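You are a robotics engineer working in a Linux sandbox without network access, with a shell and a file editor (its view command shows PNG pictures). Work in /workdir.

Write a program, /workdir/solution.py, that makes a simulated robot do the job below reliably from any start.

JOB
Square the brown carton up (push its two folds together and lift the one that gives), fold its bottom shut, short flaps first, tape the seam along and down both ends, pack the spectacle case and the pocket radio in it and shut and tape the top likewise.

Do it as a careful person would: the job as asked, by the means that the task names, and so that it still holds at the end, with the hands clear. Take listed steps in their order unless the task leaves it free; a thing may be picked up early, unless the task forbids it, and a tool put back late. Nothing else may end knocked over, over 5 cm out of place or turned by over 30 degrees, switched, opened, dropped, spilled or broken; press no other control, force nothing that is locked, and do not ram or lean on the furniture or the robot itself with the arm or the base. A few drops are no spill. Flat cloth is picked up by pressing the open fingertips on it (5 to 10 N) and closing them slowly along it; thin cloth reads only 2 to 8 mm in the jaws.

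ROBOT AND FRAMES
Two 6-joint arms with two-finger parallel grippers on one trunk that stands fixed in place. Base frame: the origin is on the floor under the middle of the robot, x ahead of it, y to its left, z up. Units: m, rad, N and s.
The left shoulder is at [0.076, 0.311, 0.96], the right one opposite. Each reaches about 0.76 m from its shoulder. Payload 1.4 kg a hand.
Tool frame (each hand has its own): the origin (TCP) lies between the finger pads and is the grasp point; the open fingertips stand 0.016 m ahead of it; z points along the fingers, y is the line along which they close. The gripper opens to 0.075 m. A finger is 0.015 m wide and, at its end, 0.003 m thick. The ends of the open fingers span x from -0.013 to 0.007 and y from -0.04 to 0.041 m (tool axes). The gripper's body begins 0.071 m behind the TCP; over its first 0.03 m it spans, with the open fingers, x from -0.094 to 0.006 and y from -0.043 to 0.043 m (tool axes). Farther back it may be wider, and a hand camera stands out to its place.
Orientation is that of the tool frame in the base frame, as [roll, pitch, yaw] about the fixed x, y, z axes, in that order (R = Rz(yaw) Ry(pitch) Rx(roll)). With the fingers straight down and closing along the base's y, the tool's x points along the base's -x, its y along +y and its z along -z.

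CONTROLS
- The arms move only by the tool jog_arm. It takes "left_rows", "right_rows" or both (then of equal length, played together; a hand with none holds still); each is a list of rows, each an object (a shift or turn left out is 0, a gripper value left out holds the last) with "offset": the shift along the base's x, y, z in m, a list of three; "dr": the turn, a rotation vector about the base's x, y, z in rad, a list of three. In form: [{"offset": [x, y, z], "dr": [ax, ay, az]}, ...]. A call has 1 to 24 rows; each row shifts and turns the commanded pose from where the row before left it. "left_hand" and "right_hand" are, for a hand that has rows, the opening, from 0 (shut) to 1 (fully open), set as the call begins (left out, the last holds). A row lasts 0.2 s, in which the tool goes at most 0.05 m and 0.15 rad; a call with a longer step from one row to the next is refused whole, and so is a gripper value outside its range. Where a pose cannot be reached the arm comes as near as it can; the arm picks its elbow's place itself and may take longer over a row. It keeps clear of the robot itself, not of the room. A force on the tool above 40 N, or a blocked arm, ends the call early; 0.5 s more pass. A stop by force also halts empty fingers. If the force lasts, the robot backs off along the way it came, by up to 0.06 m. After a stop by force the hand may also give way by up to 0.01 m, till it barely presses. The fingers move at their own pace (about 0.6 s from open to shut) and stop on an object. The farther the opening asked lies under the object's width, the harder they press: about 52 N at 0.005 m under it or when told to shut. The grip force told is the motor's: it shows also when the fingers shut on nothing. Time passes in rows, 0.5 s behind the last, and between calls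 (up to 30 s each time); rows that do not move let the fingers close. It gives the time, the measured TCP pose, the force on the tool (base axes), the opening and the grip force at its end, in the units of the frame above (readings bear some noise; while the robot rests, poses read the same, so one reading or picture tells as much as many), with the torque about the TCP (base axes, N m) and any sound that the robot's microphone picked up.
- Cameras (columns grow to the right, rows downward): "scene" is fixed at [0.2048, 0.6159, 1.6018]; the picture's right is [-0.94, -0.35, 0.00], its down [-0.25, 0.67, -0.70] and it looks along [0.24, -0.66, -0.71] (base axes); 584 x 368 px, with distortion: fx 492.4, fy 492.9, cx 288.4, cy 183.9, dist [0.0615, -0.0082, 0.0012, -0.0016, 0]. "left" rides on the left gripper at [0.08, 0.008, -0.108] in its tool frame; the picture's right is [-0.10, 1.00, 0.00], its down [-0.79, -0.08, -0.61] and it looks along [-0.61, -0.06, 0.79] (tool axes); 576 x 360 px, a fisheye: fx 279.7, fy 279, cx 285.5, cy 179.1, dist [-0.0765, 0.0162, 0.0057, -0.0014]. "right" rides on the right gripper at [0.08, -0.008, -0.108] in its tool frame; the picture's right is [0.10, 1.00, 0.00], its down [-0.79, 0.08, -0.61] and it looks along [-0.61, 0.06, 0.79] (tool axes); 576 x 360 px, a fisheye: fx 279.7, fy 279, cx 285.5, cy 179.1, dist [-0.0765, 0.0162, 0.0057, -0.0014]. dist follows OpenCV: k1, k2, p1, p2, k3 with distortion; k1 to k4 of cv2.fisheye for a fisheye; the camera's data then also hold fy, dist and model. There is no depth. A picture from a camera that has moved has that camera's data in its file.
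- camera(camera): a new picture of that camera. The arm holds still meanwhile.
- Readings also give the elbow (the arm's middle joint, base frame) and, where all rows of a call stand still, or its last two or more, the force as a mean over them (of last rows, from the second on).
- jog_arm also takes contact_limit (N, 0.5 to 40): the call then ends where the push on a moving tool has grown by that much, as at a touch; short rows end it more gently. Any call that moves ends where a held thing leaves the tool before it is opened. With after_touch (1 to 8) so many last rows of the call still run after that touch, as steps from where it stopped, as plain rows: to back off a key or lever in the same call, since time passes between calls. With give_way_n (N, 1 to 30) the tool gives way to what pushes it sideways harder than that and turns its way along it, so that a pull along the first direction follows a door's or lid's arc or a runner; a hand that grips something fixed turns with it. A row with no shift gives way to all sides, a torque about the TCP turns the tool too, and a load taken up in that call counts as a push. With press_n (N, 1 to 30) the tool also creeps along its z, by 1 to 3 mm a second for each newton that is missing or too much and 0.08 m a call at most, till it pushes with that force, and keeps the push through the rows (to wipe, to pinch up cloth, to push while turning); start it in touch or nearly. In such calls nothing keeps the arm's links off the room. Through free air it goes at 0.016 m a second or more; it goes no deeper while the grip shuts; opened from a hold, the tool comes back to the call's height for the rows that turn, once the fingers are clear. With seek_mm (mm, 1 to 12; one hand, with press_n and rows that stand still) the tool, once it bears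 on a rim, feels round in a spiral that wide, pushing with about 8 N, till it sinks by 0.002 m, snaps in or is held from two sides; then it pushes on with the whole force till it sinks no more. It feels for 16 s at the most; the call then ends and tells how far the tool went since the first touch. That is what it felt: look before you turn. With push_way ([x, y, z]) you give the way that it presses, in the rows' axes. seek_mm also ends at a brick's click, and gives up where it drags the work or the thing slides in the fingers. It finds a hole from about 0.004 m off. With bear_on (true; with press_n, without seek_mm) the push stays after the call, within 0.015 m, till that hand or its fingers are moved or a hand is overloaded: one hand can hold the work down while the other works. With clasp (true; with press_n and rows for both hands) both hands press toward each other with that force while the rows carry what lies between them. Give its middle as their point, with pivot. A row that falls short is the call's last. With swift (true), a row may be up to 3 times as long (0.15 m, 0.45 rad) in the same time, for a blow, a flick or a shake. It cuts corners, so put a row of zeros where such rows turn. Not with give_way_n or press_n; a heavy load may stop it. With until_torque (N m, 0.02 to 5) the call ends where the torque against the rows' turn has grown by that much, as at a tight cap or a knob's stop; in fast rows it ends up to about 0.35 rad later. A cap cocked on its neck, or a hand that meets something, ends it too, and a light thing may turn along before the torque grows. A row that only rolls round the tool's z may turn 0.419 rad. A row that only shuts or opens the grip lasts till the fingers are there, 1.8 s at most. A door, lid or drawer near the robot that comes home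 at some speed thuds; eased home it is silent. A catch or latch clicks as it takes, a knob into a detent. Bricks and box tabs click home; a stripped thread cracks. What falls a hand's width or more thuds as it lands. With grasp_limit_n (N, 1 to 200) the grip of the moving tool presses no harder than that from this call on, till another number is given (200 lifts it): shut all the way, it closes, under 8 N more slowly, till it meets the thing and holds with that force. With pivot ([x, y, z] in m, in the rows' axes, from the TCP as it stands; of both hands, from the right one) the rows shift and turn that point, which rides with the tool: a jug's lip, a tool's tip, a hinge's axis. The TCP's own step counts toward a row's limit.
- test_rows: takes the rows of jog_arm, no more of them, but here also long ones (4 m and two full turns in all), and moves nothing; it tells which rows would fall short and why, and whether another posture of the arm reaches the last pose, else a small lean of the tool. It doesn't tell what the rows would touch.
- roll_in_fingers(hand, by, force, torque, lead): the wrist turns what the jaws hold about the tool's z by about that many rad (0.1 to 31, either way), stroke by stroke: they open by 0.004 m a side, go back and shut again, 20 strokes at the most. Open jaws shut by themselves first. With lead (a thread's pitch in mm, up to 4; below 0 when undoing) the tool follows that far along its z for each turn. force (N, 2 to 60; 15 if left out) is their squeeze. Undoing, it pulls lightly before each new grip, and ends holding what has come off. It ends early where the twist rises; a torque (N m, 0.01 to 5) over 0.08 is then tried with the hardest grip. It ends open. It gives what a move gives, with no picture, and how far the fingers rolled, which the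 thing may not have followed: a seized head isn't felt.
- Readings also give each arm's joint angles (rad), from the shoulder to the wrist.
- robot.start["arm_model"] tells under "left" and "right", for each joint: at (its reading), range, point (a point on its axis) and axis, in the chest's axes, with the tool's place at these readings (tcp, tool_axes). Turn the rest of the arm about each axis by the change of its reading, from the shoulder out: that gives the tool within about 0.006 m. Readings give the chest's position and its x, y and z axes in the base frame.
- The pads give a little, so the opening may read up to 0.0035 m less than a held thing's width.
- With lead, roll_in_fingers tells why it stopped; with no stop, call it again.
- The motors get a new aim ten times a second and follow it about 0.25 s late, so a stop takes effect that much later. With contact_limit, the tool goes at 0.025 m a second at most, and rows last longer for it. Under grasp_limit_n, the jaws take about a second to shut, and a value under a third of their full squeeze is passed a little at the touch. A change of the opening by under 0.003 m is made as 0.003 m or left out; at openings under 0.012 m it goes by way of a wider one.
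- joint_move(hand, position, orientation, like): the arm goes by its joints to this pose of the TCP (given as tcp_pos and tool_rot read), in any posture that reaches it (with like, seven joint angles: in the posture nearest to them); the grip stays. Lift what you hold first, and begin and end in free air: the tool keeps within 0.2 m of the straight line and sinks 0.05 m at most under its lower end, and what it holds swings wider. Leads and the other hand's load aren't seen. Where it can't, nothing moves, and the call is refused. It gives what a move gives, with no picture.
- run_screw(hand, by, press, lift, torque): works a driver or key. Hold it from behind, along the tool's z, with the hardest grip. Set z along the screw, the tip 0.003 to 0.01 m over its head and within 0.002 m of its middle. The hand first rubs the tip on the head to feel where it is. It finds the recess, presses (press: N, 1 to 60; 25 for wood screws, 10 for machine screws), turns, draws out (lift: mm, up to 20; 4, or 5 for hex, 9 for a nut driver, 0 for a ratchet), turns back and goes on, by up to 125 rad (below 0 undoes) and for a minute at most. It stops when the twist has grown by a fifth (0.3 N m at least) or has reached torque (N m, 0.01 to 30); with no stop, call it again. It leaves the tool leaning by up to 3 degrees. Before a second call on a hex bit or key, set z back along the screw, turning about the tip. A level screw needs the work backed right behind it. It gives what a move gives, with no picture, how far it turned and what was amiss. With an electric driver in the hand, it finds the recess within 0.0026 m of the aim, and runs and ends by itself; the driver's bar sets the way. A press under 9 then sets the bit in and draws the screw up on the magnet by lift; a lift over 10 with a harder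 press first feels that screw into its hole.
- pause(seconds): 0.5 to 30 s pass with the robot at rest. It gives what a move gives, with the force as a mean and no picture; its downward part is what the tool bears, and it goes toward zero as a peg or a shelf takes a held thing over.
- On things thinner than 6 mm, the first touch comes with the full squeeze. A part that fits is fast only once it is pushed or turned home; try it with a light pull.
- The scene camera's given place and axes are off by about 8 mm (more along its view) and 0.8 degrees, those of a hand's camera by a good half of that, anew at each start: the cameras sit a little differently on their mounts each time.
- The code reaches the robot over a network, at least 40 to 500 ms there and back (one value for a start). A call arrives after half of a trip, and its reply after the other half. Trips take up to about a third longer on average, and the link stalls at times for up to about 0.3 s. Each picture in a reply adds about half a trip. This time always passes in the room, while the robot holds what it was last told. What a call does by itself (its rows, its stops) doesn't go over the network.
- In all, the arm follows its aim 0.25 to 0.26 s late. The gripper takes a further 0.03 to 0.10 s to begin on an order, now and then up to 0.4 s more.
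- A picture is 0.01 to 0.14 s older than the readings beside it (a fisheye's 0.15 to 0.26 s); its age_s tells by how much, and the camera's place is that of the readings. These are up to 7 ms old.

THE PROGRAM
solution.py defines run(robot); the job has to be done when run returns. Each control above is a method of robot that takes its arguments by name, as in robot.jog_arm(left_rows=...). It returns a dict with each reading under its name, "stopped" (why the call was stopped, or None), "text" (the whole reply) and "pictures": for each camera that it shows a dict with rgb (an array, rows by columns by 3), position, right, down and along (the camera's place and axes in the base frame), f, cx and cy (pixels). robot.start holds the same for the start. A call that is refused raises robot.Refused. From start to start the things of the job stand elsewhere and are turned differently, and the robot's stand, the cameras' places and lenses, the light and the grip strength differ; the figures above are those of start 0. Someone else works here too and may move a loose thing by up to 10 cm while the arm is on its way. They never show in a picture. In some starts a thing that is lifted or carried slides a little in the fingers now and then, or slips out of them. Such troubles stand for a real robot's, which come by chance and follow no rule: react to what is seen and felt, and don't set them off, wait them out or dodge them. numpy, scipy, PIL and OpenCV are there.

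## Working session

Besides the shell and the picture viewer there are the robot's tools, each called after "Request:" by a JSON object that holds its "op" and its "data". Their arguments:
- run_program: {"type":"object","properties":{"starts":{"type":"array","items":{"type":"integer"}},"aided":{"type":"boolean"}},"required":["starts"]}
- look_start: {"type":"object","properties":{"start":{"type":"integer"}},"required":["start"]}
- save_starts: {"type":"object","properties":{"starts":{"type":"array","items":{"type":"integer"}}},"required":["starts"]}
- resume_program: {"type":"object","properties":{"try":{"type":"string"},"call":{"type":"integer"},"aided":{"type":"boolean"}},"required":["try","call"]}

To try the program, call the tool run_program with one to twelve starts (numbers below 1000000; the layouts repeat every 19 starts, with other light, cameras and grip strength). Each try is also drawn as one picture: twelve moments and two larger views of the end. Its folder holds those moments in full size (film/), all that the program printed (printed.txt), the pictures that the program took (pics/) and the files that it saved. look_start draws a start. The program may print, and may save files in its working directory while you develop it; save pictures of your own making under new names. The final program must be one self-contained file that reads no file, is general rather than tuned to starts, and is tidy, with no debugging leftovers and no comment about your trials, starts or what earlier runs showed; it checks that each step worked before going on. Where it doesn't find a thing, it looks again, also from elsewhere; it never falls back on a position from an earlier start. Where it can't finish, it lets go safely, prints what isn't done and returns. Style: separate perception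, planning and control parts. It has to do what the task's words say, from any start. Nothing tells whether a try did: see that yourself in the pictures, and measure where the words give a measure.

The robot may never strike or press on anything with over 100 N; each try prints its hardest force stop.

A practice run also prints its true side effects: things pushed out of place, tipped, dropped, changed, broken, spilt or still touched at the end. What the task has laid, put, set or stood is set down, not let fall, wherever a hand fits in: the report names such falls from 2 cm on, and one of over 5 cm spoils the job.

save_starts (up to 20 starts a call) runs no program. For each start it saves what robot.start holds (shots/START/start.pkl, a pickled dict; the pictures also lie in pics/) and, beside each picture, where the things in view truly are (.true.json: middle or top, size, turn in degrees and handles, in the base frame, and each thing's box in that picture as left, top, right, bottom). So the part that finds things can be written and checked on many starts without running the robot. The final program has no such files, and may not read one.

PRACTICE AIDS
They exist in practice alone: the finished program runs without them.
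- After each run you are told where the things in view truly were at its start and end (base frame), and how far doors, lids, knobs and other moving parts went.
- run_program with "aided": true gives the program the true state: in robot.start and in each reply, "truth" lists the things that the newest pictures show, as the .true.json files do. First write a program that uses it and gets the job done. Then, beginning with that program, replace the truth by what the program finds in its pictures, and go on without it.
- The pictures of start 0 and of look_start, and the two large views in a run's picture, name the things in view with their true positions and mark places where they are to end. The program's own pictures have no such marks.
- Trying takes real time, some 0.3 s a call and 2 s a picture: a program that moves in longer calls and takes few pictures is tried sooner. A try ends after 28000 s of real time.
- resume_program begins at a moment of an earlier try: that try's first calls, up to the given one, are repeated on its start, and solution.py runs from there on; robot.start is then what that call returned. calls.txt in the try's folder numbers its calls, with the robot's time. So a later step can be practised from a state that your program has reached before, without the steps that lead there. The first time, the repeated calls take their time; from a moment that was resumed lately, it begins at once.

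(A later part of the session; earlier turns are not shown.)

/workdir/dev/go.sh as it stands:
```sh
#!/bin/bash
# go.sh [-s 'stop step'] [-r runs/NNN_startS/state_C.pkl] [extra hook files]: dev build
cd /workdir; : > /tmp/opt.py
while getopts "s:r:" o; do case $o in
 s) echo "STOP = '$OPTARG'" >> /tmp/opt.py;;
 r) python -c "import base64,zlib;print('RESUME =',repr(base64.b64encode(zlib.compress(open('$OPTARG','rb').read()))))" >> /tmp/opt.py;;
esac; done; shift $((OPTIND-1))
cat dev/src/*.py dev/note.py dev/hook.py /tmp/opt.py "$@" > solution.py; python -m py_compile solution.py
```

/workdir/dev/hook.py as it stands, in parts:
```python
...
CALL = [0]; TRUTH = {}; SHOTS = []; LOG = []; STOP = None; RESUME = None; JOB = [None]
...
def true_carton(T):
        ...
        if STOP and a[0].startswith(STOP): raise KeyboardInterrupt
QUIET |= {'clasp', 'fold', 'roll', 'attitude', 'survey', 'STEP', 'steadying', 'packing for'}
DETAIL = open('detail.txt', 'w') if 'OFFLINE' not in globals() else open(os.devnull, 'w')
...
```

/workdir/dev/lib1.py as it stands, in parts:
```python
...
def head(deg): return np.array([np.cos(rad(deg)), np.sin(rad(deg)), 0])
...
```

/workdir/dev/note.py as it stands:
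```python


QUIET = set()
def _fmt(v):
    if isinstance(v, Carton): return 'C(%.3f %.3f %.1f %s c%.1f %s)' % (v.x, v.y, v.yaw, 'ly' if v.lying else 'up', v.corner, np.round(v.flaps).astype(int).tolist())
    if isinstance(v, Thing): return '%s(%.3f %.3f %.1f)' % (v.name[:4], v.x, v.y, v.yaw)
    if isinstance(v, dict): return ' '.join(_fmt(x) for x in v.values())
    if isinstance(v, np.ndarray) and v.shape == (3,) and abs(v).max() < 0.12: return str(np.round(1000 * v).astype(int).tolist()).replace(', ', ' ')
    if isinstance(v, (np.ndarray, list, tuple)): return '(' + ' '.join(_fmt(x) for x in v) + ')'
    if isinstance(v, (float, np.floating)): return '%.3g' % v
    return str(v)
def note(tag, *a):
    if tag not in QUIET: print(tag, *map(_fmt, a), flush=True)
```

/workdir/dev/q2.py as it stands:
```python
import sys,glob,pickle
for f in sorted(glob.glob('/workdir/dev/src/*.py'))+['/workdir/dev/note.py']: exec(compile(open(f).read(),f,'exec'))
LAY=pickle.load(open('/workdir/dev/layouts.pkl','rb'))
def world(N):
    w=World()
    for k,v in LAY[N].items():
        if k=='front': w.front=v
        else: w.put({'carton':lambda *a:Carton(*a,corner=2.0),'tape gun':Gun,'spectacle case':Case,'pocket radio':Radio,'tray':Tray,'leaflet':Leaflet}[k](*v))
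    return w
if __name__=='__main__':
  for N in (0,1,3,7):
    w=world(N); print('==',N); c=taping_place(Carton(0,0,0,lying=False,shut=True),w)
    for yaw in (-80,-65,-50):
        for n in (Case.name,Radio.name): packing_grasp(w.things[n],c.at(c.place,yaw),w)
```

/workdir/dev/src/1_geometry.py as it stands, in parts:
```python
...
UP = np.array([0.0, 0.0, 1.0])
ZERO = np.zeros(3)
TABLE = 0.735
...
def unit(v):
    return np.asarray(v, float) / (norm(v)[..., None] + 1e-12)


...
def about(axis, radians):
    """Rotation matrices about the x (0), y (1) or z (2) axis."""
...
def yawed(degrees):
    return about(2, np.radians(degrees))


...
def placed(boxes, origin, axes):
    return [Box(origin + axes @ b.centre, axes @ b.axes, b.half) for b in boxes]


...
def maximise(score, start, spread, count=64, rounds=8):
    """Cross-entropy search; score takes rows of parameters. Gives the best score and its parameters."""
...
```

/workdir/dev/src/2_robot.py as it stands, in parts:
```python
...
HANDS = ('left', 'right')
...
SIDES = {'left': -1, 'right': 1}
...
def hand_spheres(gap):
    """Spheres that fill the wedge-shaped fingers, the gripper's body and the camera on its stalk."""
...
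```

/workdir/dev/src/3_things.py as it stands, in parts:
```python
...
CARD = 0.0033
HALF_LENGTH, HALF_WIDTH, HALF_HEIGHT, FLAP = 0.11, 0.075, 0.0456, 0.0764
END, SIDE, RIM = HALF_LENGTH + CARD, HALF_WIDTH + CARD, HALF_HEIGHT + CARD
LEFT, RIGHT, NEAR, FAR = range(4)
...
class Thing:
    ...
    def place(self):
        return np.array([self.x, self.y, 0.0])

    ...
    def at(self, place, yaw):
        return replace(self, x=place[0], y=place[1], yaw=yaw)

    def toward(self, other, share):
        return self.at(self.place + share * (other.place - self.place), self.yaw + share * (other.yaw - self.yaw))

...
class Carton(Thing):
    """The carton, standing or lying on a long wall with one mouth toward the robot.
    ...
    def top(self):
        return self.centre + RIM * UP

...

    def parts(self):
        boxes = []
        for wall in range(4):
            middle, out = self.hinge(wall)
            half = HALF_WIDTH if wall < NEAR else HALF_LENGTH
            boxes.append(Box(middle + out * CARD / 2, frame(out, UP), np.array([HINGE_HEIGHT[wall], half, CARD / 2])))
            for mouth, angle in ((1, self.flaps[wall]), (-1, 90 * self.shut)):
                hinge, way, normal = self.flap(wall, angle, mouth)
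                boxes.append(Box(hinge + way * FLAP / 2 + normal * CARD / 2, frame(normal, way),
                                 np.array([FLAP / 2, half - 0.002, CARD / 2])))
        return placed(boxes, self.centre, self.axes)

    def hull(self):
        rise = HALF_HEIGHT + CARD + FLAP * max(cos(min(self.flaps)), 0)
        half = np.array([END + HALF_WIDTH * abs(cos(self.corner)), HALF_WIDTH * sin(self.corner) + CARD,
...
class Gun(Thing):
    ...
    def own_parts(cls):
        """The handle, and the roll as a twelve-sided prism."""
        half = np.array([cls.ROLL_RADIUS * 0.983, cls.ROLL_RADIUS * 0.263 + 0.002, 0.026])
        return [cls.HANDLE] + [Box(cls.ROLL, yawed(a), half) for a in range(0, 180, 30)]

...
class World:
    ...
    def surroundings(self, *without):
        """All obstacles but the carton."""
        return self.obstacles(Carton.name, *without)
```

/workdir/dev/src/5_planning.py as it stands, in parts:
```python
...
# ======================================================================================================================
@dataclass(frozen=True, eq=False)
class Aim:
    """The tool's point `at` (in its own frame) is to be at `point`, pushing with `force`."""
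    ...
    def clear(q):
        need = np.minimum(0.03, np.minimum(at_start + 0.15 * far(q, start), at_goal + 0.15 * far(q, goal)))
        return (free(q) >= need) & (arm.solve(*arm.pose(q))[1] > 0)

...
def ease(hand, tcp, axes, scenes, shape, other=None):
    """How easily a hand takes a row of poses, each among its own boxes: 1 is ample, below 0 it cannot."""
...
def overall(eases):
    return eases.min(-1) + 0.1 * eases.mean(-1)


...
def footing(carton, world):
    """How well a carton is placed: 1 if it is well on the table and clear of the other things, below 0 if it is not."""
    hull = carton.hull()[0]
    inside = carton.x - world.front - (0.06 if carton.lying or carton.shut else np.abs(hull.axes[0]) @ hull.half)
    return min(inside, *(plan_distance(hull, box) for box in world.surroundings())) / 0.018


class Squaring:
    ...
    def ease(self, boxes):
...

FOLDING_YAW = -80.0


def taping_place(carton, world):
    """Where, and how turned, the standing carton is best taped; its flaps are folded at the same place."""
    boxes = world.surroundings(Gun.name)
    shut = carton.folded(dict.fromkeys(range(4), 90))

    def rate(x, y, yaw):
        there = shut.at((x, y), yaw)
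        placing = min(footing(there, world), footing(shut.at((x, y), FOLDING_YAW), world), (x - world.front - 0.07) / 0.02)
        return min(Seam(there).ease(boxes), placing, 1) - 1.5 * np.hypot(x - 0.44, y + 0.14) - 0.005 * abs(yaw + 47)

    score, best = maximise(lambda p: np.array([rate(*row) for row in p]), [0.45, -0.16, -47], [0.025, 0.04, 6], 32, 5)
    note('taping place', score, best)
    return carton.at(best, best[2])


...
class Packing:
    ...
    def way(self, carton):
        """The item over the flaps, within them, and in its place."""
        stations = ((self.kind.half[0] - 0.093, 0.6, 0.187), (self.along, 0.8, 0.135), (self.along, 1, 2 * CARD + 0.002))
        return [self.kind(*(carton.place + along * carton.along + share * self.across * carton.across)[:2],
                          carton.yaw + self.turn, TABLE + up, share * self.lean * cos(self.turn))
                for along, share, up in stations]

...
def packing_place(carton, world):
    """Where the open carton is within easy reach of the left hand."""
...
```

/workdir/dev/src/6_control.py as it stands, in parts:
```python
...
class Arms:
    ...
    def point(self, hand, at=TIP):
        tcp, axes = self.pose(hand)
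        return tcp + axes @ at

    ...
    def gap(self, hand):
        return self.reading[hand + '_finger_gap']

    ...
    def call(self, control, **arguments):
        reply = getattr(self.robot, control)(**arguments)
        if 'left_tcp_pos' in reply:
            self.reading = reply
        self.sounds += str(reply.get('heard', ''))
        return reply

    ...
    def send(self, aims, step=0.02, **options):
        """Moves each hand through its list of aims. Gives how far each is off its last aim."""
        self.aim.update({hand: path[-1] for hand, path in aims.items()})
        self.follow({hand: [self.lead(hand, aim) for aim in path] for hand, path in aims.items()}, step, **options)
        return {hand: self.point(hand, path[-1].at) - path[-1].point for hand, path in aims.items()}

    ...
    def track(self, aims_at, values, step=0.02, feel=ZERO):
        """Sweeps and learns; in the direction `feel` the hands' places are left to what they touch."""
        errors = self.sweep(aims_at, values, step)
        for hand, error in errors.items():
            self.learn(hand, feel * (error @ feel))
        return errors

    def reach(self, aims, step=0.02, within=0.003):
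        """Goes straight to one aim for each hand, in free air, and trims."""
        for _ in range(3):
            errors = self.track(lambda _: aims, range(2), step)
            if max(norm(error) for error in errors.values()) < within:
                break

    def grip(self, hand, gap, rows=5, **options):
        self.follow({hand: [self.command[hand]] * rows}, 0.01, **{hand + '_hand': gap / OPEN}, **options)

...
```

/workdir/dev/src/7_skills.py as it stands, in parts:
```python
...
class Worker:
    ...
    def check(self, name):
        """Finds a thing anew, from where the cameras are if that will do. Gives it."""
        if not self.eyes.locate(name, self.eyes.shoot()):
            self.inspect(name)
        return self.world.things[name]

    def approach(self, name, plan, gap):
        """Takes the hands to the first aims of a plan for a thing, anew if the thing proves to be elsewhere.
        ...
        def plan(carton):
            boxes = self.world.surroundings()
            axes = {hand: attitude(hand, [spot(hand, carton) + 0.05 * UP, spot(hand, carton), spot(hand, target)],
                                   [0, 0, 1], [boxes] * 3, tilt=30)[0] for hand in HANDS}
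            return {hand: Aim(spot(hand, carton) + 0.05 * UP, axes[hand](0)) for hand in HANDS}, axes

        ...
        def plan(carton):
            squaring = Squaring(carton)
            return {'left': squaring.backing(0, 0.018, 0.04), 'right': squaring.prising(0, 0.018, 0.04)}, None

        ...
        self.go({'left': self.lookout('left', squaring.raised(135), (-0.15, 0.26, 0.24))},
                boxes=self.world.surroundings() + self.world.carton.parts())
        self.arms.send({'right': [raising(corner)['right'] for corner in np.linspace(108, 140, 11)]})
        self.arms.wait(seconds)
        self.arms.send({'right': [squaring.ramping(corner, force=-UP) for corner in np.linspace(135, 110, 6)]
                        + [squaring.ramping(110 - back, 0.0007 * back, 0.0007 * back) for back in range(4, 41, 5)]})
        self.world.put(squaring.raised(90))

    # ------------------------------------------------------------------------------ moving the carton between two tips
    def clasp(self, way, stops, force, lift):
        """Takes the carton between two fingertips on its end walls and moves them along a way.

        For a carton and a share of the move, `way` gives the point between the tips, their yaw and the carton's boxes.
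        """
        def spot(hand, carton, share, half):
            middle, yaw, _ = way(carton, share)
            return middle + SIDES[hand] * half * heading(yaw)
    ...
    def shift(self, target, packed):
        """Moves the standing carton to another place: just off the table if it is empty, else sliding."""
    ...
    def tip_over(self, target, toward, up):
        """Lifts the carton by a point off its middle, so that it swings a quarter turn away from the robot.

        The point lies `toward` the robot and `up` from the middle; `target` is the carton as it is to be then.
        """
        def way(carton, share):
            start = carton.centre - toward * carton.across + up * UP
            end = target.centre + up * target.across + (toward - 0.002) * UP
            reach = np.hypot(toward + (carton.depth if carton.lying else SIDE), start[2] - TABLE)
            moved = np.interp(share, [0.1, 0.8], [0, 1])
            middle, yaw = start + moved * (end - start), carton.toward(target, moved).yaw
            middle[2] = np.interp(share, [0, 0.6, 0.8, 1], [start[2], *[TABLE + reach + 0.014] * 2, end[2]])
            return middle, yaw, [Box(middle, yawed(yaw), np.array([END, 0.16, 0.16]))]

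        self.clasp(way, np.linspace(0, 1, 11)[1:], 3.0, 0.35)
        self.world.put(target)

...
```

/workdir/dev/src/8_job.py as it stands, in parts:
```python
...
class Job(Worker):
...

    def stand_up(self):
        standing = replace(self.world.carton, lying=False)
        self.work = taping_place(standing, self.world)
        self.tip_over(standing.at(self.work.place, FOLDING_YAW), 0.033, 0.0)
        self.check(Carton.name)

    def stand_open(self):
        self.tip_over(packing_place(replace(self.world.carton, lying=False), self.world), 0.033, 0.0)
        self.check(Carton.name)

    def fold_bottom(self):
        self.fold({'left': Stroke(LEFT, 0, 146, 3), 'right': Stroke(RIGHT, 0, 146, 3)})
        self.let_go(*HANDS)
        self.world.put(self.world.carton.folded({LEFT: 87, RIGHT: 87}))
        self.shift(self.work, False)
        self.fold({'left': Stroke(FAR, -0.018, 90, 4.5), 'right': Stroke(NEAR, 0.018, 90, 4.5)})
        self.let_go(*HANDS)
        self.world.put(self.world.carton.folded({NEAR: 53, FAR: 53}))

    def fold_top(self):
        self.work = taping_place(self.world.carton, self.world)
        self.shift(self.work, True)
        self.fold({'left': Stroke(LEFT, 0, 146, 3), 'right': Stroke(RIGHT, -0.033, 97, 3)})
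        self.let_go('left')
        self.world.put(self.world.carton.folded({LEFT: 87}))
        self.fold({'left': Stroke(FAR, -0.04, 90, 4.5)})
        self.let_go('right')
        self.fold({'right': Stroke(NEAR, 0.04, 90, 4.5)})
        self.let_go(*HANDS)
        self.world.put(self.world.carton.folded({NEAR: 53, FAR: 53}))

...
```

View /workdir/runs/052_start0/film.png

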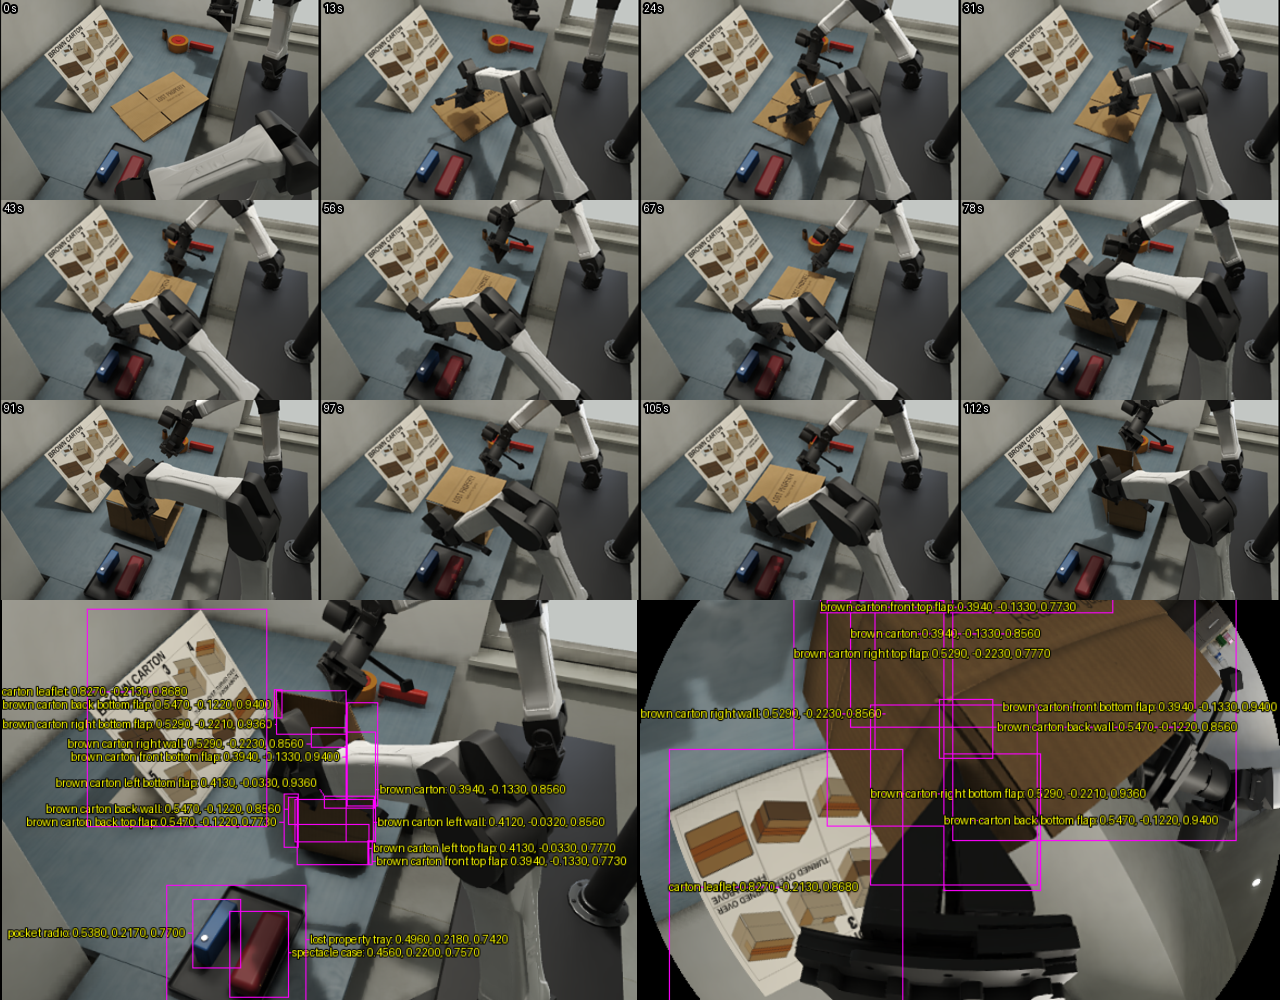

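```bash
cd /workdir && cat > dev/h_trace.py <<'E'
TRACE = {'clasp'}
_note2 = note
def peek(tag=''):
    j = JOB[0]; TRUTH.clear()
    for c in ('scene', 'left', 'right'): j.arms.call('camera', camera=c)
    o = true_carton(TRUTH); W = {n.split()[2]: np.array(t['centre']) for n, t in TRUTH.items() if n.endswith('wall')}
    tips = []
    if 'left' in W and 'right' in W:
        u = unit(W['right'] - W['left']); f = np.cross(UP, u); tips = [(j.arms.point(h) - W[h]) @ np.stack([u, f, UP], 1) for h in HANDS]
    print('  #%d' % CALL[0], tag, _fmt(o.get('c', ZERO)), 'yaw %.0f roll %.0f tilt %s corner %s' % (o.get('yaw', 0), o.get('roll', 0), o.get('tilt'), o.get('corner')), o['flaps'], *map(_fmt, tips),
          *[np.round(j.arms.reading[h + '_force'], 0).astype(int).tolist() for h in HANDS])
def note(tag, *a):
    _note2(tag, *a)
    if tag in TRACE: peek(_fmt(a[0]))
E
dev/go.sh -s 'folding the bottom' -r runs/051_start0/state_63.pkl dev/h_trace.py && echo ok
```

```text
ok
```

Request:
{"op": "resume_program", "data": {"try": "051_start0", "call": 63, "aided": true}}

```text
start 0: the program ran to its end; ended at 115 s after 44 calls; force stops 0; side effects: carton left bottom is still touched; carton right bottom is still touched; picture: runs/053_start0/film.png
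truly, at the start (base frame, m): brown carton middle [0.52, -0.091, 0.737], turned -121.0 degrees; spectacle case middle [0.456, 0.22, 0.757], turned 0.0 degrees; brown carton inside top [0.486, -0.071, 0.813], turned -121.0 degrees; pocket radio middle [0.538, 0.217, 0.77], turned 86.0 degrees; brown carton right wall middle [0.425, -0.25, 0.739], turned to 2.0 degrees (shut 90.0, open 0.0); brown carton right bottom flap middle [0.357, -0.209, 0.739], turned to -0.0 degrees (shut 90.0, open 0.0); red tape gun middle [0.497, -0.593, 0.764], turned -3.0 degrees; brown carton back wall middle [0.443, -0.22, 0.746], turned to 178.0 degrees (shut 90.0, open 0.0); brown carton back bottom flap middle [0.371, -0.177, 0.746], turned to 0.0 degrees (shut 90.0, open 0.0); brown carton back top flap middle [0.515, -0.263, 0.746], turned to 0.0 degrees (shut 90.0, open 0.0); lost property tray middle [0.496, 0.218, 0.742], turned -2.0 degrees
truly, at the end (base frame, m): brown carton middle [0.394, -0.132, 0.856], turned -60.0 degrees; spectacle case middle [0.456, 0.22, 0.757], turned 0.0 degrees; pocket radio middle [0.538, 0.217, 0.77], turned 86.0 degrees; brown carton left bottom flap middle [0.415, -0.03, 0.936], turned to 1.6 degrees (shut 90.0, open 0.0); brown carton right bottom flap middle [0.525, -0.222, 0.936], turned to 2.2 degrees (shut 90.0, open 0.0); brown carton left wall middle [0.415, -0.029, 0.856], turned to 63.7 degrees (shut 90.0, open 0.0); brown carton right wall middle [0.525, -0.224, 0.856], turned to 63.7 degrees (shut 90.0, open 0.0); brown carton front bottom flap middle [0.394, -0.132, 0.94], turned to 0.0 degrees (shut 90.0, open 0.0); brown carton back bottom flap middle [0.547, -0.121, 0.94], turned to 0.0 degrees (shut 90.0, open 0.0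); brown carton left top flap middle [0.415, -0.03, 0.777], turned to 1.3 degrees (shut 90.0, open 0.0); brown carton back wall middle [0.547, -0.121, 0.856], turned to 116.3 degrees (shut 90.0, open 0.0); brown carton right top flap middle [0.525, -0.224, 0.777], turned to -0.0 degrees (shut 90.0, open 0.0); brown carton front top flap middle [0.394, -0.132, 0.773], turned to 0.0 degrees (shut 90.0, open 0.0); brown carton back top flap middle [0.546, -0.121, 0.773], turned to 0.2 degrees (shut 90.0, open 0.0); lost property tray middle [0.496, 0.218, 0.742], turned -2.0 degrees; carton leaflet middle [0.827, -0.213, 0.868], turned -90.0 degrees
truly, parts that move: brown carton right wall turns from 90 (shut) to 0 (open) degrees: 2 at the start, 2 to 89.2 on the way, 63.7 at the end; brown carton right bottom flap turns from 90 (shut) to 0 (open) degrees: -0 at the start, -0 to 2.2 on the way, 2.2 at the end; brown carton back wall turns from 90 (shut) to 0 (open) degrees: 178 at the start, 90.8 to 178 on the way, 116.3 at the end; brown carton back bottom flap turns from 90 (shut) to 0 (open) degrees: 0 at the start, 0 to 0 on the way, 0 at the end; brown carton back top flap turns from 90 (shut) to 0 (open) degrees: 0 at the start, -0.1 to 0.2 on the way, 0.2 at the end; brown carton right top flap turns from 90 (shut) to 0 (open) degrees: -0 at the start, -0 to -0 on the way, -0 at the end; brown carton left bottom flap turns from 90 (shut) to 0 (open) degrees: 0 at the start, 0 to 1.6 on the way, 1.6 at the end; brown carton left wall turns from 90 (shut) to 0 (open) degrees: 89.2 at the start, 63.7 to 89.2 on the way, 63.7 at the end
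#63 standing it bottom up
taping place 0.985 (0.448 -0.141 -47.5)
  #69 look ok 0.91/4.9 C(0.498 -0.068 -93.4 ly c88.6 [0, 0, 2, 0]) ERR -5 -1 z0.814 y-0.8 t0 c=89 b:0/-0/0/0 t:1/-0/-/0
  #75 0 (0.504 -0.068 0.814) yaw -93 roll 0 tilt 0 corner 88.9 b:0/-0/0/0 t:1/-0/-/0 [0 -35 2] [1 -41 0] [-1, 3, -1] [2, -2, 0]
  #79 0 (0.504 -0.069 0.814) yaw -93 roll 0 tilt 0 corner 88.1 b:0/-0/0/0 t:1/-0/-/0 [-1 -35 1] [1 -40 -3] [-2, 2, 2] [1, -3, 0]
  #83 0.1 (0.503 -0.068 0.821) yaw -93 roll 1 tilt 3 corner 86.8 b:0/-0/0/0 t:1/-0/-/0 [0 -34 3] [1 -40 0] [1, 3, -2] [0, -3, -2]
  #87 0.2 (0.5 -0.075 0.839) yaw -91 roll 1 tilt 12 corner 86.7 b:0/-0/0/0 t:1/-0/-/0 [0 -34 10] [2 -40 4] [-2, 5, 0] [0, -2, -1]
  #91 0.3 (0.497 -0.0865 0.854) yaw -88 roll 2 tilt 21 corner 86.7 b:0/-0/0/0 t:1/-0/0/0 [-1 -31 16] [2 -39 8] [1, 4, 0] [0, -2, -2]
  #95 0.4 (0.491 -0.0965 0.869) yaw -86 roll 2 tilt 30 corner 86.5 b:0/-0/0/0 t:1/-0/0/0 [-1 -28 21] [1 -37 13] [0, 3, -1] [-1, -2, -2]
  #99 0.5 (0.484 -0.107 0.88) yaw -83 roll 2 tilt 44 corner 85.9 b:0/-0/0/0 t:1/-0/0/0 [-1 -23 29] [1 -33 19] [0, 4, -1] [1, -2, -1]
  #103 0.6 (0.457 -0.119 0.856) yaw -74 roll 0 tilt 90 corner 77.9 b:1/1/0/0 t:1/-0/0/0 [2 15 65] [-2 -23 67] [-1, 2, -2] [-3, 0, -2]
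  #107 0.7 (0.47 -0.127 0.856) yaw -61 roll 0 tilt 90 corner 63.7 b:2/2/0/0 t:1/-0/0/0 [9 20 74] [-24 -56 74] [-1, 1, -1] [-4, 2, -1]
#107 FAIL Trouble('the carton is not between the fingertips') ['stand_up:1812', 'tip_over:1652', 'clasp:1622']
end #107 t=115 cpu=2
```

```bash
cd /workdir && sed -i 's/self.clasp(way, np.linspace(0, 1, 11)\[1:\], 3.0, 0.35)/self.clasp(way, np.linspace(0, 1, 11)[1:], 6.0, 0.35)/' dev/src/7_skills.py && dev/go.sh -s 'folding the bottom' -r runs/051_start0/state_63.pkl dev/h_trace.py && echo ok
```

```text
ok
```

Request:
{"op": "resume_program", "data": {"try": "051_start0", "call": 63, "aided": true}}

```text
start 0: the program ran to its end; ended at 109 s after 28 calls; force stops 0; side effects: carton right is still touched; carton back is still touched; carton left is still touched; picture: runs/054_start0/film.png
truly, at the start (base frame, m): brown carton middle [0.52, -0.091, 0.737], turned -121.0 degrees; spectacle case middle [0.456, 0.22, 0.757], turned 0.0 degrees; brown carton inside top [0.486, -0.071, 0.813], turned -121.0 degrees; pocket radio middle [0.538, 0.217, 0.77], turned 86.0 degrees; brown carton right wall middle [0.425, -0.25, 0.739], turned to 2.0 degrees (shut 90.0, open 0.0); brown carton right bottom flap middle [0.357, -0.209, 0.739], turned to -0.0 degrees (shut 90.0, open 0.0); red tape gun middle [0.497, -0.593, 0.764], turned -3.0 degrees; brown carton back wall middle [0.443, -0.22, 0.746], turned to 178.0 degrees (shut 90.0, open 0.0); brown carton back bottom flap middle [0.371, -0.177, 0.746], turned to 0.0 degrees (shut 90.0, open 0.0); brown carton back top flap middle [0.515, -0.263, 0.746], turned to 0.0 degrees (shut 90.0, open 0.0); lost property tray middle [0.496, 0.218, 0.742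], turned -2.0 degrees
truly, at the end (base frame, m): brown carton middle [0.493, -0.047, 0.769], turned -88.0 degrees; spectacle case middle [0.456, 0.22, 0.757], turned 0.0 degrees; pocket radio middle [0.538, 0.217, 0.77], turned 86.0 degrees; brown carton right bottom flap middle [0.417, -0.183, 0.872], turned to -0.0 degrees (shut 90.0, open 0.0); brown carton right wall middle [0.497, -0.18, 0.872], turned to 52.1 degrees (shut 90.0, open 0.0); brown carton left wall middle [0.491, 0.034, 0.809], turned to 52.1 degrees (shut 90.0, open 0.0); brown carton left bottom flap middle [0.411, 0.031, 0.809], turned to 0.0 degrees (shut 90.0, open 0.0); brown carton back wall middle [0.495, -0.099, 0.912], turned to 127.9 degrees (shut 90.0, open 0.0); brown carton back bottom flap middle [0.411, -0.102, 0.912], turned to 0.0 degrees (shut 90.0, open 0.0); brown carton right top flap middle [0.577, -0.178, 0.871], turned to -0.0 degrees (shut 90.0, open 0.0); brown carton left top flap middle [0.57, 0.035, 0.809], turned to 1.3 degrees (shut 90.0, open 0.0); brown carton front bottom flap middle [0.409, -0.049, 0.769], turned to 0.1 degrees (shut 90.0, open 0.0); brown carton back top flap middle [0.579, -0.097, 0.912], turned to 0.0 degrees (shut 90.0, open 0.0); brown carton front top flap middle [0.577, -0.044, 0.769], turned to 1.0 degrees (shut 90.0, open 0.0); lost property tray middle [0.496, 0.218, 0.742], turned -2.0 degrees; carton leaflet middle [0.827, -0.213, 0.868], turned -90.0 degrees
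truly, parts that move: brown carton right wall turns from 90 (shut) to 0 (open) degrees: 2 at the start, 2 to 89.2 on the way, 52.1 at the end; brown carton right bottom flap turns from 90 (shut) to 0 (open) degrees: -0 at the start, -0 to -0 on the way, -0 at the end; brown carton back wall turns from 90 (shut) to 0 (open) degrees: 178 at the start, 90.8 to 178 on the way, 127.9 at the end; brown carton back bottom flap turns from 90 (shut) to 0 (open) degrees: 0 at the start, 0 to 0 on the way, 0 at the end; brown carton back top flap turns from 90 (shut) to 0 (open) degrees: 0 at the start, 0 to 0 on the way, 0 at the end; brown carton right top flap turns from 90 (shut) to 0 (open) degrees: -0 at the start, -0 to -0 on the way, -0 at the end; brown carton left bottom flap turns from 90 (shut) to 0 (open) degrees: 0 at the start, 0 to 0 on the way, 0 at the end; brown carton left wall turns from 90 (shut) to 0 (open) degrees: 89.2 at the start, 52 to 89.2 on the way, 52.1 at the end
#63 standing it bottom up
taping place 0.985 (0.448 -0.141 -47.5)
  #69 look ok 0.91/4.9 C(0.499 -0.068 -93.3 ly c88.5 [0, 0, 2, 0]) ERR -4 -1 z0.814 y-0.8 t0 c=89 b:0/-0/0/0 t:1/-0/-/0
  #75 0 (0.504 -0.0685 0.814) yaw -93 roll 0 tilt 0 corner 86.1 b:0/-0/0/0 t:1/-0/-/0 [0 -34 4] [1 -44 -2] [-1, 6, 1] [0, -6, -1]
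  #79 0 (0.508 -0.07 0.813) yaw -91 roll 0 tilt 0 corner 83.7 b:0/-0/0/0 t:1/-0/-/0 [1 -33 5] [-1 -44 -3] [-2, 7, 2] [-1, -6, 0]
  #83 0.1 (0.503 -0.066 0.821) yaw -91 roll 3 tilt 3 corner 80.2 b:0/-0/0/0 t:1/-0/-/0 [1 -33 5] [-1 -44 -1] [1, 5, -2] [0, -5, -1]
  #87 0.2 (0.501 -0.0735 0.837) yaw -90 roll 2 tilt 11 corner 75.3 b:0/-0/0/0 t:1/-0/-/0 [1 -32 12] [0 -43 4] [1, 6, -2] [0, -6, -2]
  #91 0.3 (0.494 -0.073 0.841) yaw -88 roll 16 tilt 17 corner 52.1 b:0/-0/0/0 t:1/-0/1/0 [45 -30 71] [2 -42 -1] [3, 1, 0] [0, -3, 0]
#91 FAIL Trouble('the carton is not between the fingertips') ['stand_up:1812', 'tip_over:1652', 'clasp:1622']
end #91 t=109 cpu=2
```

```bash
cd /workdir && cat dev/lib2.py | cut -c1-240; cat runs/027_start11/printed.txt | cut -c1-220 | tail -30
```

```text
def flat(b):
    c = b.truth['brown carton']; C = np.array(c['centre']); C[2] = TABLE; u = head(c['yaw']); return C - 0.11 * u, c['yaw']
def sweep(b, at, AA, **kw):
    P = [at(a) for a in AA]; return b.path([p[0] for p in P], [p[1] for p in P], **kw)
def pinch(c, psi, th, thh, chi=50, off=-0.02, depth=0.026):
    u = head(psi); f = np.cross(UP, u)
    def gn(t): return np.cos(t) * f - np.sin(t) * UP, np.sin(t) * f + np.cos(t) * UP
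    g, n = gn(rad(th)); g2, n2 = gn(rad(thh))
    return c + 0.0766 * n - 0.0456 * g - (0.076 - depth) * g2 + off * u, frame(np.cos(rad(chi)) * g2 + np.sin(rad(chi)) * u, y=n2)
def where(b, tag='', cams=('scene',)):
    S = tell(b, tag, cams); W = {n.split()[2]: np.array(t['centre']) for n, t in S.items() if n.endswith('wall')}
    if 'brown carton' in S: W['front'] = np.array(S['brown carton']['centre'])
    print('   ', {k: v.round(3).tolist() for k, v in W.items()})
    return S
def roll_over(b, c0, psi0, c1, psi1, far=0.122):
    p, R = pinch(c0, psi0, 0, 0)[0], pinch(c0, psi0, 0, 15)[1]; d = unit(R[:, 2] * [1, 1, 0])
    u = head(psi0); G = np.column_stack([u, UP, np.cross(u, UP)])
    travel(b, 'left', (p - 0.06 * np.cross(UP, u), R), [(c0, G, np.array([0.115, 0.08, 0.122]))] + things(b), gap=0.064); where(b, 'before'); b.go(left=(p, R), step=0.015); where(b, 'in', ('scene', 'left'))
    b.grip(6, left_hand=0); b.show('grip', ['left']); where(b, 'grip', ('scene', 'left'))
    def at(t):
        th = 90 * t; s = min(1, t / 0.65); psi = psi0 + (psi1 - psi0) * min(1, t * 2.5); f = np.cross(UP, head(psi))
        e0 = c0 + far * np.cross(UP, head(psi0)); e1 = c1 - 0.078 * f; e = e0 + (e1 - e0) * s; e[2] = TABLE + np.interp(t, [0, 0.15, 0.6, 0.75, 1], [0, 0.025, 0.025, 0.005, 0])
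        c = e + f * (0.078 * np.sin(rad(th)) - far * np.cos(rad(th))) + UP * (0.078 * np.cos(rad(th)) + far * np.sin(rad(th)))
        return L(pinch(c, psi, th, th + np.interp(t, [0, 0.2, 0.6, 0.85, 1], [15, 5, 12, 12, 0])), 1.0 * UP * (t < 0.8))
    for k in range(4):
        b.path(left=[at(t) for t in np.linspace(k / 4, k / 4 + 0.25, 9)[1:]], step=0.02); 
    b.show('end', ['left']); b.grip(4, left_hand=0.5); p, R = b.cmd['left']; b.go(left=(p - 0.04 * R[:, 2] + 0.03 * UP, R), step=0.02); where(b, 'set')
[] t=59 c=[0.466, -0.166, 0.737] yaw=-89.0 tilt=0 lw=91 F [0.6, -1.2, 0.1] [-1.6, 0.4, -0.2]
grip left p [ 0.3688 -0.1477  0.9022] err [-1. -0. 13.] [-1. -2. -1.] F [-0.2, 0.4, 0.7] gap 0.0026
[grip] t=76 c=[0.457, -0.157, 0.74] yaw=-88.0 tilt=3 kbf=-11 lw=65 F [-0.2, 0.4, 0.7] [-0.1, -0.2, 1.0]
    {'back': [0.467, -0.219, 0.879], 'left': [0.458, -0.076, 0.81], 'right': [0.466, -0.3, 0.809], 'front': [0.457, -0.157, 0.74]}
[t1] t=79 kbf=-4 lw=79 F [1.5, -3.8, -2.2] [0.6, -0.8, 0.0]
    {'back': [0.461, -0.211, 0.934], 'left': [0.389, -0.101, 0.869], 'right': [0.463, -0.312, 0.863]}
[t2] t=82 c=[0.327, -0.213, 0.851] yaw=-61.0 tilt=51 kbf=-4 lw=79 F [0.6, -1.3, -0.9] [0.7, -0.6, 0.8]
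    {'back': [0.444, -0.181, 0.945], 'left': [0.331, -0.099, 0.9], 'right': [0.44, -0.295, 0.896], 'front': [0.327, -0.213, 0.851]}
[t3] t=84 c=[0.312, -0.184, 0.867] yaw=-60.0 tilt=76 kbf=-4 lw=79 F [-2.8, 4.5, -2.8] [-0.1, -0.5, 0.3]
    {'back': [0.453, -0.137, 0.904], 'left': [0.327, -0.063, 0.889], 'right': [0.438, -0.258, 0.881], 'front': [0.312, -0.184, 0.867]}
[t4] t=87 c=[0.36, -0.162, 0.859] yaw=-61.0 tilt=90 lbf=-2 lw=79 F [0.5, -0.3, 0.1] [-0.4, -0.7, 0.3]
    {'back': [0.506, -0.114, 0.859], 'left': [0.38, -0.04, 0.861], 'right': [0.487, -0.236, 0.857], 'front': [0.36, -0.162, 0.859]}
end left p [ 0.4734 -0.0477  0.9625] err [-5. -1. 10.] [-1. -0. -1.] F [0.5, -0.3, 0.1] gap 0.0026
[set] t=91 c=[0.36, -0.16, 0.856] yaw=-61.0 tilt=90 lw=79 F [0.5, -0.3, -0.7] [0.7, -0.5, 1.6]
    {'left': [0.379, -0.038, 0.856], 'back': [0.506, -0.113, 0.856], 'right': [0.486, -0.235, 0.856], 'front': [0.36, -0.16, 0.856]}
```

```bash
cd /workdir && python - <<'E'
import re
def sub(f,a,b,n=1):
    s=open(f).read(); assert a in s,(f,a); open(f,'w').write(s.replace(a,b,n))
sub('dev/src/3_things.py','''    def parts(self):
        boxes = []
        for wall in range(4):
''','''    def own_parts(self):
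        """For each wall: the wall, its upper flap and its lower one."""
        boxes = []
        for wall in range(4):
''')
sub('dev/src/3_things.py','''        return placed(boxes, self.centre, self.axes)

    def hull(self):
        rise''','''        return boxes

    def parts(self):
        return placed(self.own_parts(), self.centre, self.axes)

    def hull(self):
        rise''')
sub('dev/src/5_planning.py','''@dataclass(frozen=True, eq=False)
class Grasp:''','''class Upending:
    """How a hand stands a lying carton up: by its upper flap, about its far lower edge, just above the table.

    A pinch is given by the fingers' slant in the flap's plane, their place along the flap and the flap's first bend.
    """
    GAP = 0.04

    def __init__(self, carton, target, hand='left', flip=1, pinch=(50, -0.02, 15)):
        self.carton, self.target, self.hand, self.flip, self.pinch = carton, target, hand, flip, pinch

    def pose(self, share):
        """The carton's middle and axes."""
        carton, target = self.carton, self.target
        start, end = carton.place + carton.depth * carton.across, target.place - SIDE * target.across
        moved = np.interp(share, [0.1, 0.75], [0, 1])
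        edge = start + moved * (end - start) + (TABLE + np.interp(share, [0, 0.1, 0.8, 1], [0, 0.018, 0.018, 0])) * UP
        axes = yawed(carton.toward(target, moved).yaw) @ about(0, np.radians(np.interp(share, [0.03, 0.9], [90, 0])))
        return edge + axes @ [0, SIDE, carton.depth], axes

    def tool_pose(self, share, back, pinch):
        """The TCP and the tool's axes for rows of pinches; the bend makes up for the carton's sag on the way."""
        slant, side, bend = np.moveaxis(np.clip(pinch, (0, -0.05, 0), (75, 0.05, 20)), -1, 0)
        bend = bend * np.interp(share, [0, 0.3], [1, 0]) + np.interp(share, [0, 0.3, 0.85, 1], [0, 6, 8, 0])
        flap = about(0, -np.radians(bend))
        fingers = about(1, np.radians(180 + SIDES[self.hand] * slant)) @ yawed(90 - 90 * self.flip)
        point = np.stack([side + SIDES[self.hand] * back / 2, 0 * side + CARD / 2, 0 * side + 0.053 + back], -1)
        centre, axes = self.pose(share)
        own = [0, HALF_WIDTH, HALF_HEIGHT] + np.einsum('...ij,...j->...i', flap, point)
        return centre + own @ axes.T, axes @ flap @ fingers

    def aim(self, share, back=0.0, force=ZERO):
        return Aim(*self.tool_pose(share, back, self.pinch), force, ZERO)

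    def choose_pinch(self, boxes):
        """Settles on the easiest pinch, and tells how easy it is."""
        stations = ((0, 0.06), (0, 0), (0.3, 0), (0.6, 0), (0.85, 0), (1, 0), (1, 0.06))
        parts = [part for number, part in enumerate(self.carton.own_parts()) if number not in (3 * FAR, 3 * FAR + 1)]
        scenes = [boxes + placed(parts, *self.pose(share)) for share, _ in stations]

        def rate(pinches):
            tcp, axes = (np.stack(part, 1) for part in zip(*(self.tool_pose(*at, pinches) for at in stations)))
            eases = ease(self.hand, tcp, axes, scenes, hand_spheres(self.GAP))
            return overall(np.minimum(eases, 1)) - np.abs(pinches) @ [0, 4, 0.01]

        score, self.pinch = maximise(rate, (45, 0, 10), (15, 0.02, 6), 40, 5)
        return score


def upending_for(carton, target, boxes):
    plans = [Upending(carton, target, hand, flip) for hand in HANDS for flip in (1, -1)]
    scores = [plan.choose_pinch(boxes) for plan in plans]
    note('upending', scores, plans[int(np.argmax(scores))].pinch * [1, 1000, 1])
    return plans[int(np.argmax(scores))]


@dataclass(frozen=True, eq=False)
class Grasp:''')
E
cat > dev/q5.py <<'E'
exec(open('/workdir/dev/q2.py').read().split("if __name__")[0])
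import time
for c in [(0.5,-0.07,-93),(0.48,-0.195,-90),(0.44,-0.15,-85),(0.44,-0.15,-65),(0.5,-0.15,-75)]:
    for t in [(0.44,-0.14,-80),(0.44,-0.14,-65),(0.40,-0.2,-80),(0.5,-0.14,-80)]:
        print(c,t,end=' '); upending_for(Carton(*c),Carton(*t,lying=False),[])
E
python dev/q5.py
```

```text
(0.5, -0.07, -93) (0.44, -0.14, -80) upending (0.756 -1.18 -1.11 -1.03) (59.2 -16.8 20)
(0.5, -0.07, -93) (0.44, -0.14, -65) upending (0.874 -2 -1.35 -1.13) (50.5 -9.77 18.7)
(0.5, -0.07, -93) (0.4, -0.2, -80) upending (0.756 -1.56 -0.525 -0.671) (58.3 -19.8 19.9)
(0.5, -0.07, -93) (0.5, -0.14, -80) upending (0.372 -1.1 -1.66 -2.17) (70.6 -10.9 19.1)
(0.48, -0.195, -90) (0.44, -0.14, -80) upending (0.88 -1.21 -1.17 -1.12) (59.6 -18.1 14.8)
(0.48, -0.195, -90) (0.44, -0.14, -65) upending (0.948 -2.02 -1.43 -1.23) (52 -9.36 11.5)
(0.48, -0.195, -90) (0.4, -0.2, -80) upending (0.879 -1.58 -0.556 -0.752) (59.2 -18.4 14.8)
(0.48, -0.195, -90) (0.5, -0.14, -80) upending (0.462 -1.05 -1.7 -2.25) (71.3 -9.22 14.4)
(0.44, -0.15, -85) (0.44, -0.14, -80) upending (0.843 -1.23 -1.17 -1.12) (60 -18.2 18.4)
(0.44, -0.15, -85) (0.44, -0.14, -65) upending (0.893 -2.05 -1.44 -1.22) (53.8 -8.73 17.3)
(0.44, -0.15, -85) (0.4, -0.2, -80) upending (0.843 -1.6 -0.603 -0.738) (60 -18.2 18.4)
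(0.44, -0.15, -85) (0.5, -0.14, -80) upending (0.422 -1.08 -1.74 -2.22) (71.3 -8.97 17.1)
(0.44, -0.15, -65) (0.44, -0.14, -80) upending (0.843 -1.34 -1.09 -1.11) (60 -18.2 18.4)
(0.44, -0.15, -65) (0.44, -0.14, -65) upending (0.902 -2.11 -1.42 -1.24) (54.1 -8.64 16.3)
(0.44, -0.15, -65) (0.4, -0.2, -80) upending (0.843 -1.68 -0.531 -0.812) (60 -18.2 18.4)
(0.44, -0.15, -65) (0.5, -0.14, -80) upending (0.431 -1.18 -1.65 -2.17) (71.7 -8.7 15.4)
(0.5, -0.15, -75) (0.44, -0.14, -80) upending (0.897 -1.23 -1.11 -1.11) (59.8 -18.8 12.7)
(0.5, -0.15, -75) (0.44, -0.14, -65) upending (0.948 -2.04 -1.42 -1.22) (52.6 -9.01 11.2)
(0.5, -0.15, -75) (0.4, -0.2, -80) upending (0.898 -1.6 -0.552 -0.75) (59.8 -17.9 13.1)
(0.5, -0.15, -75) (0.5, -0.14, -80) upending (0.471 -1.1 -1.65 -2.14) (71.1 -9.04 12.6)
```

```bash
cd /workdir && cat > dev/ed.py <<'E'
import re,glob
def F(k): return glob.glob('/workdir/dev/src/%d_*.py'%k)[0]
def sub(k,a,b,n=1):
    f=F(k); s=open(f).read(); assert a in s,(f,a); open(f,'w').write(s.replace(a,b,n))
def put(k,head,text):
    """replace the def/class starting with head (incl. indentation) by text"""
    f=F(k); L=open(f).read().split('\n'); i=[n for n,l in enumerate(L) if l.startswith(head)]; assert len(i)==1,(head,i); i=i[0]
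    ind=len(head)-len(head.lstrip()); j=i+1
    while j<len(L) and (not L[j].strip() or len(L[j])-len(L[j].lstrip())>ind): j+=1
    while not L[j-1].strip(): j-=1
    new=text.strip('\n').split('\n') if text.strip() else []
    if not new:
        while j<len(L) and not L[j].strip(): j+=1
    open(f,'w').write('\n'.join(L[:i]+new+L[j:]))
def before(k,head,text):
    f=F(k); s=open(f).read(); assert s.count('\n'+head)==1,(head,s.count('\n'+head))
    open(f,'w').write(s.replace('\n'+head,'\n'+text.strip('\n')+('\n\n' if head.startswith(' ') else '\n\n\n')+head))
E
cd dev && python - <<'E'
from ed import *
put(5,'def upending_for','')
put(5,'class Upending','''
class Upending:
    """How the left hand stands a lying carton up: by its upper flap, about its far lower edge, just above the table.

    A pinch is given by the fingers' slant in the flap's plane, their place along the flap and the flap's first bend.
    """
    GAP, REACH = 0.044, 0.053

    def __init__(self, carton, target, pinch=None):
        self.carton, self.target, self.pinch = carton, target, pinch

    def pose(self, share):
        """The carton's middle and axes."""
        carton, target = self.carton, self.target
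        start, end = carton.place + carton.depth * carton.across, target.place - SIDE * target.across
        moved = np.interp(share, [0.1, 0.75], [0, 1])
        edge = start + moved * (end - start) + (TABLE + np.interp(share, [0, 0.1, 0.8, 1], [0, 0.018, 0.018, 0])) * UP
        axes = yawed(carton.toward(target, moved).yaw) @ about(0, np.radians(np.interp(share, [0.03, 0.9], [90, 0])))
        return edge + axes @ [0, SIDE, carton.depth], axes

    def tool_pose(self, share, back, pinch):
        """The TCP and the tool's axes for rows of pinches; the bend also makes up for the carton's sag on the way."""
        slant, side, bend = np.moveaxis(np.clip(pinch, (0, -0.05, 0), (75, 0.05, 18)), -1, 0)
        bend = bend * np.interp(share, [0, 0.3], [1, 0]) + np.interp(share, [0, 0.3, 0.85, 1], [0, 6, 8, 0])
        flap = about(0, -np.radians(bend))
        point = np.stack([side - back / 2, 0 * side + CARD / 2, 0 * side + self.REACH + back], -1)
        own = [0, HALF_WIDTH, HALF_HEIGHT] + np.einsum('...ij,...j->...i', flap, point)
        centre, axes = self.pose(share)
        return centre + own @ axes.T, axes @ flap @ about(1, np.radians(180 - slant))

    def aim(self, share, back=0.0, force=ZERO):
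        return Aim(*self.tool_pose(share, back, self.pinch), force, ZERO)

    def astride(self, back):
        """The open fingers on either side of the unbent flap."""
        return Aim(self.tool_pose(0, back, self.pinch * [1, 1, 0.3])[0], self.aim(0).axes, at=ZERO)

    def choose_pinch(self, boxes):
        stations = ((0, 0.06), (0, 0), (0.3, 0), (0.6, 0), (0.85, 0), (1, 0), (1, 0.06))
        parts = [part for number, part in enumerate(self.carton.own_parts()) if number not in (3 * FAR, 3 * FAR + 1)]
        scenes = [boxes + placed(parts, *self.pose(share)) for share, _ in stations]

        def rate(pinches):
            tcp, axes = (np.stack(part, 1) for part in zip(*(self.tool_pose(*at, pinches) for at in stations)))
            eases = ease('left', tcp, axes, scenes, hand_spheres(self.GAP))
            return overall(np.minimum(eases, 1)) - np.abs(pinches) @ [0, 4, 0.01]

        score, self.pinch = maximise(rate, (55, -0.01, 12), (10, 0.015, 5), 40, 5)
        note('upending', score, self.pinch * [1, 1000, 1])
        return self
''')
sub(5,'''FOLDING_YAW = -80.0


''','')
before(5,'def taping_place','''
def folding_place(carton, world):
    """Where, and how turned, both hands reach the standing carton's short flaps with ease."""
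    def rate(x, y, yaw):
        return min(footing(carton.at((x, y), yaw), world), 1) - np.hypot(3 * (x - 0.42), 2 * (y + 0.13)) - 0.015 * abs(yaw + 80)

    score, best = maximise(lambda p: np.array([rate(*row) for row in p]), [0.44, -0.16, -80], [0.03, 0.05, 4], 48, 6)
    note('folding place', score, best)
    return carton.at(best, best[2])
''')
sub(5,"min(footing(there, world), footing(shut.at((x, y), FOLDING_YAW), world), (x - world.front - 0.07) / 0.02)","min(footing(there, world), (x - world.front - 0.07) / 0.02)")
sub(5,'is best taped; its flaps are folded at the same place.','is best taped.')
before(7,'    # ------------------------------------------------------------------------------ moving the carton between','''
    def upend(self, target):
        """Stands the lying carton up at a place, with its near mouth on top."""
        def plan(carton):
            upending = Upending(carton, target).choose_pinch(self.world.surroundings())
            return {'left': upending.astride(0.06)}, upending.pinch

        arms, pinch = self.arms, self.approach(Carton.name, plan, Upending.GAP)
        upending = Upending(self.world.carton, target, pinch)
        arms.reach({'left': upending.astride(0.04)}, within=0.005)
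        arms.send({'left': [upending.astride(0), upending.aim(0).moved(0.008 * UP, 0.4 * UP)]}, 0.012)
        arms.grip('left', 0.0, 7, grasp_limit_n=30)
        note('upend', 0, arms.gap('left'))
        for first in np.arange(0.04, 1, 0.12):
            errors = arms.track(lambda share: {'left': upending.aim(share, force=0.7 * (share < 0.95) * UP)},
                                np.linspace(first, first + 0.12, 5)[1:])
            note('upend', first + 0.12, arms.gap('left'), errors)
        arms.grip('left', 0.03, grasp_limit_n=200)
        arms.send({'left': [upending.aim(1, back) for back in (0.01, 0.06)]})
        self.world.put(target)
''')
put(8,'    def stand_up','''
    def stand_up(self):
        self.upend(folding_place(replace(self.world.carton, lying=False), self.world))
        self.check(Carton.name)
''')
put(8,'    def stand_open','''
    def stand_open(self):
        self.upend(packing_place(replace(self.world.carton, lying=False), self.world))
        self.check(Carton.name)
''')
sub(8,"        self.shift(self.work, False)","        self.work = taping_place(self.world.carton, self.world)\n        self.shift(self.work, False)")
sub(8,"FOLDING_YAW","-75",9)
E
cd ..; sed -i "s/^TRACE = .*/TRACE = {'clasp', 'upend'}/" dev/h_trace.py; sed -i "s/QUIET |= {'clasp',/QUIET |= {'upend', 'clasp',/" dev/hook.py; dev/go.sh -s 'laying the tape' -r runs/051_start0/state_63.pkl dev/h_trace.py && echo ok
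```

```text
ok
```

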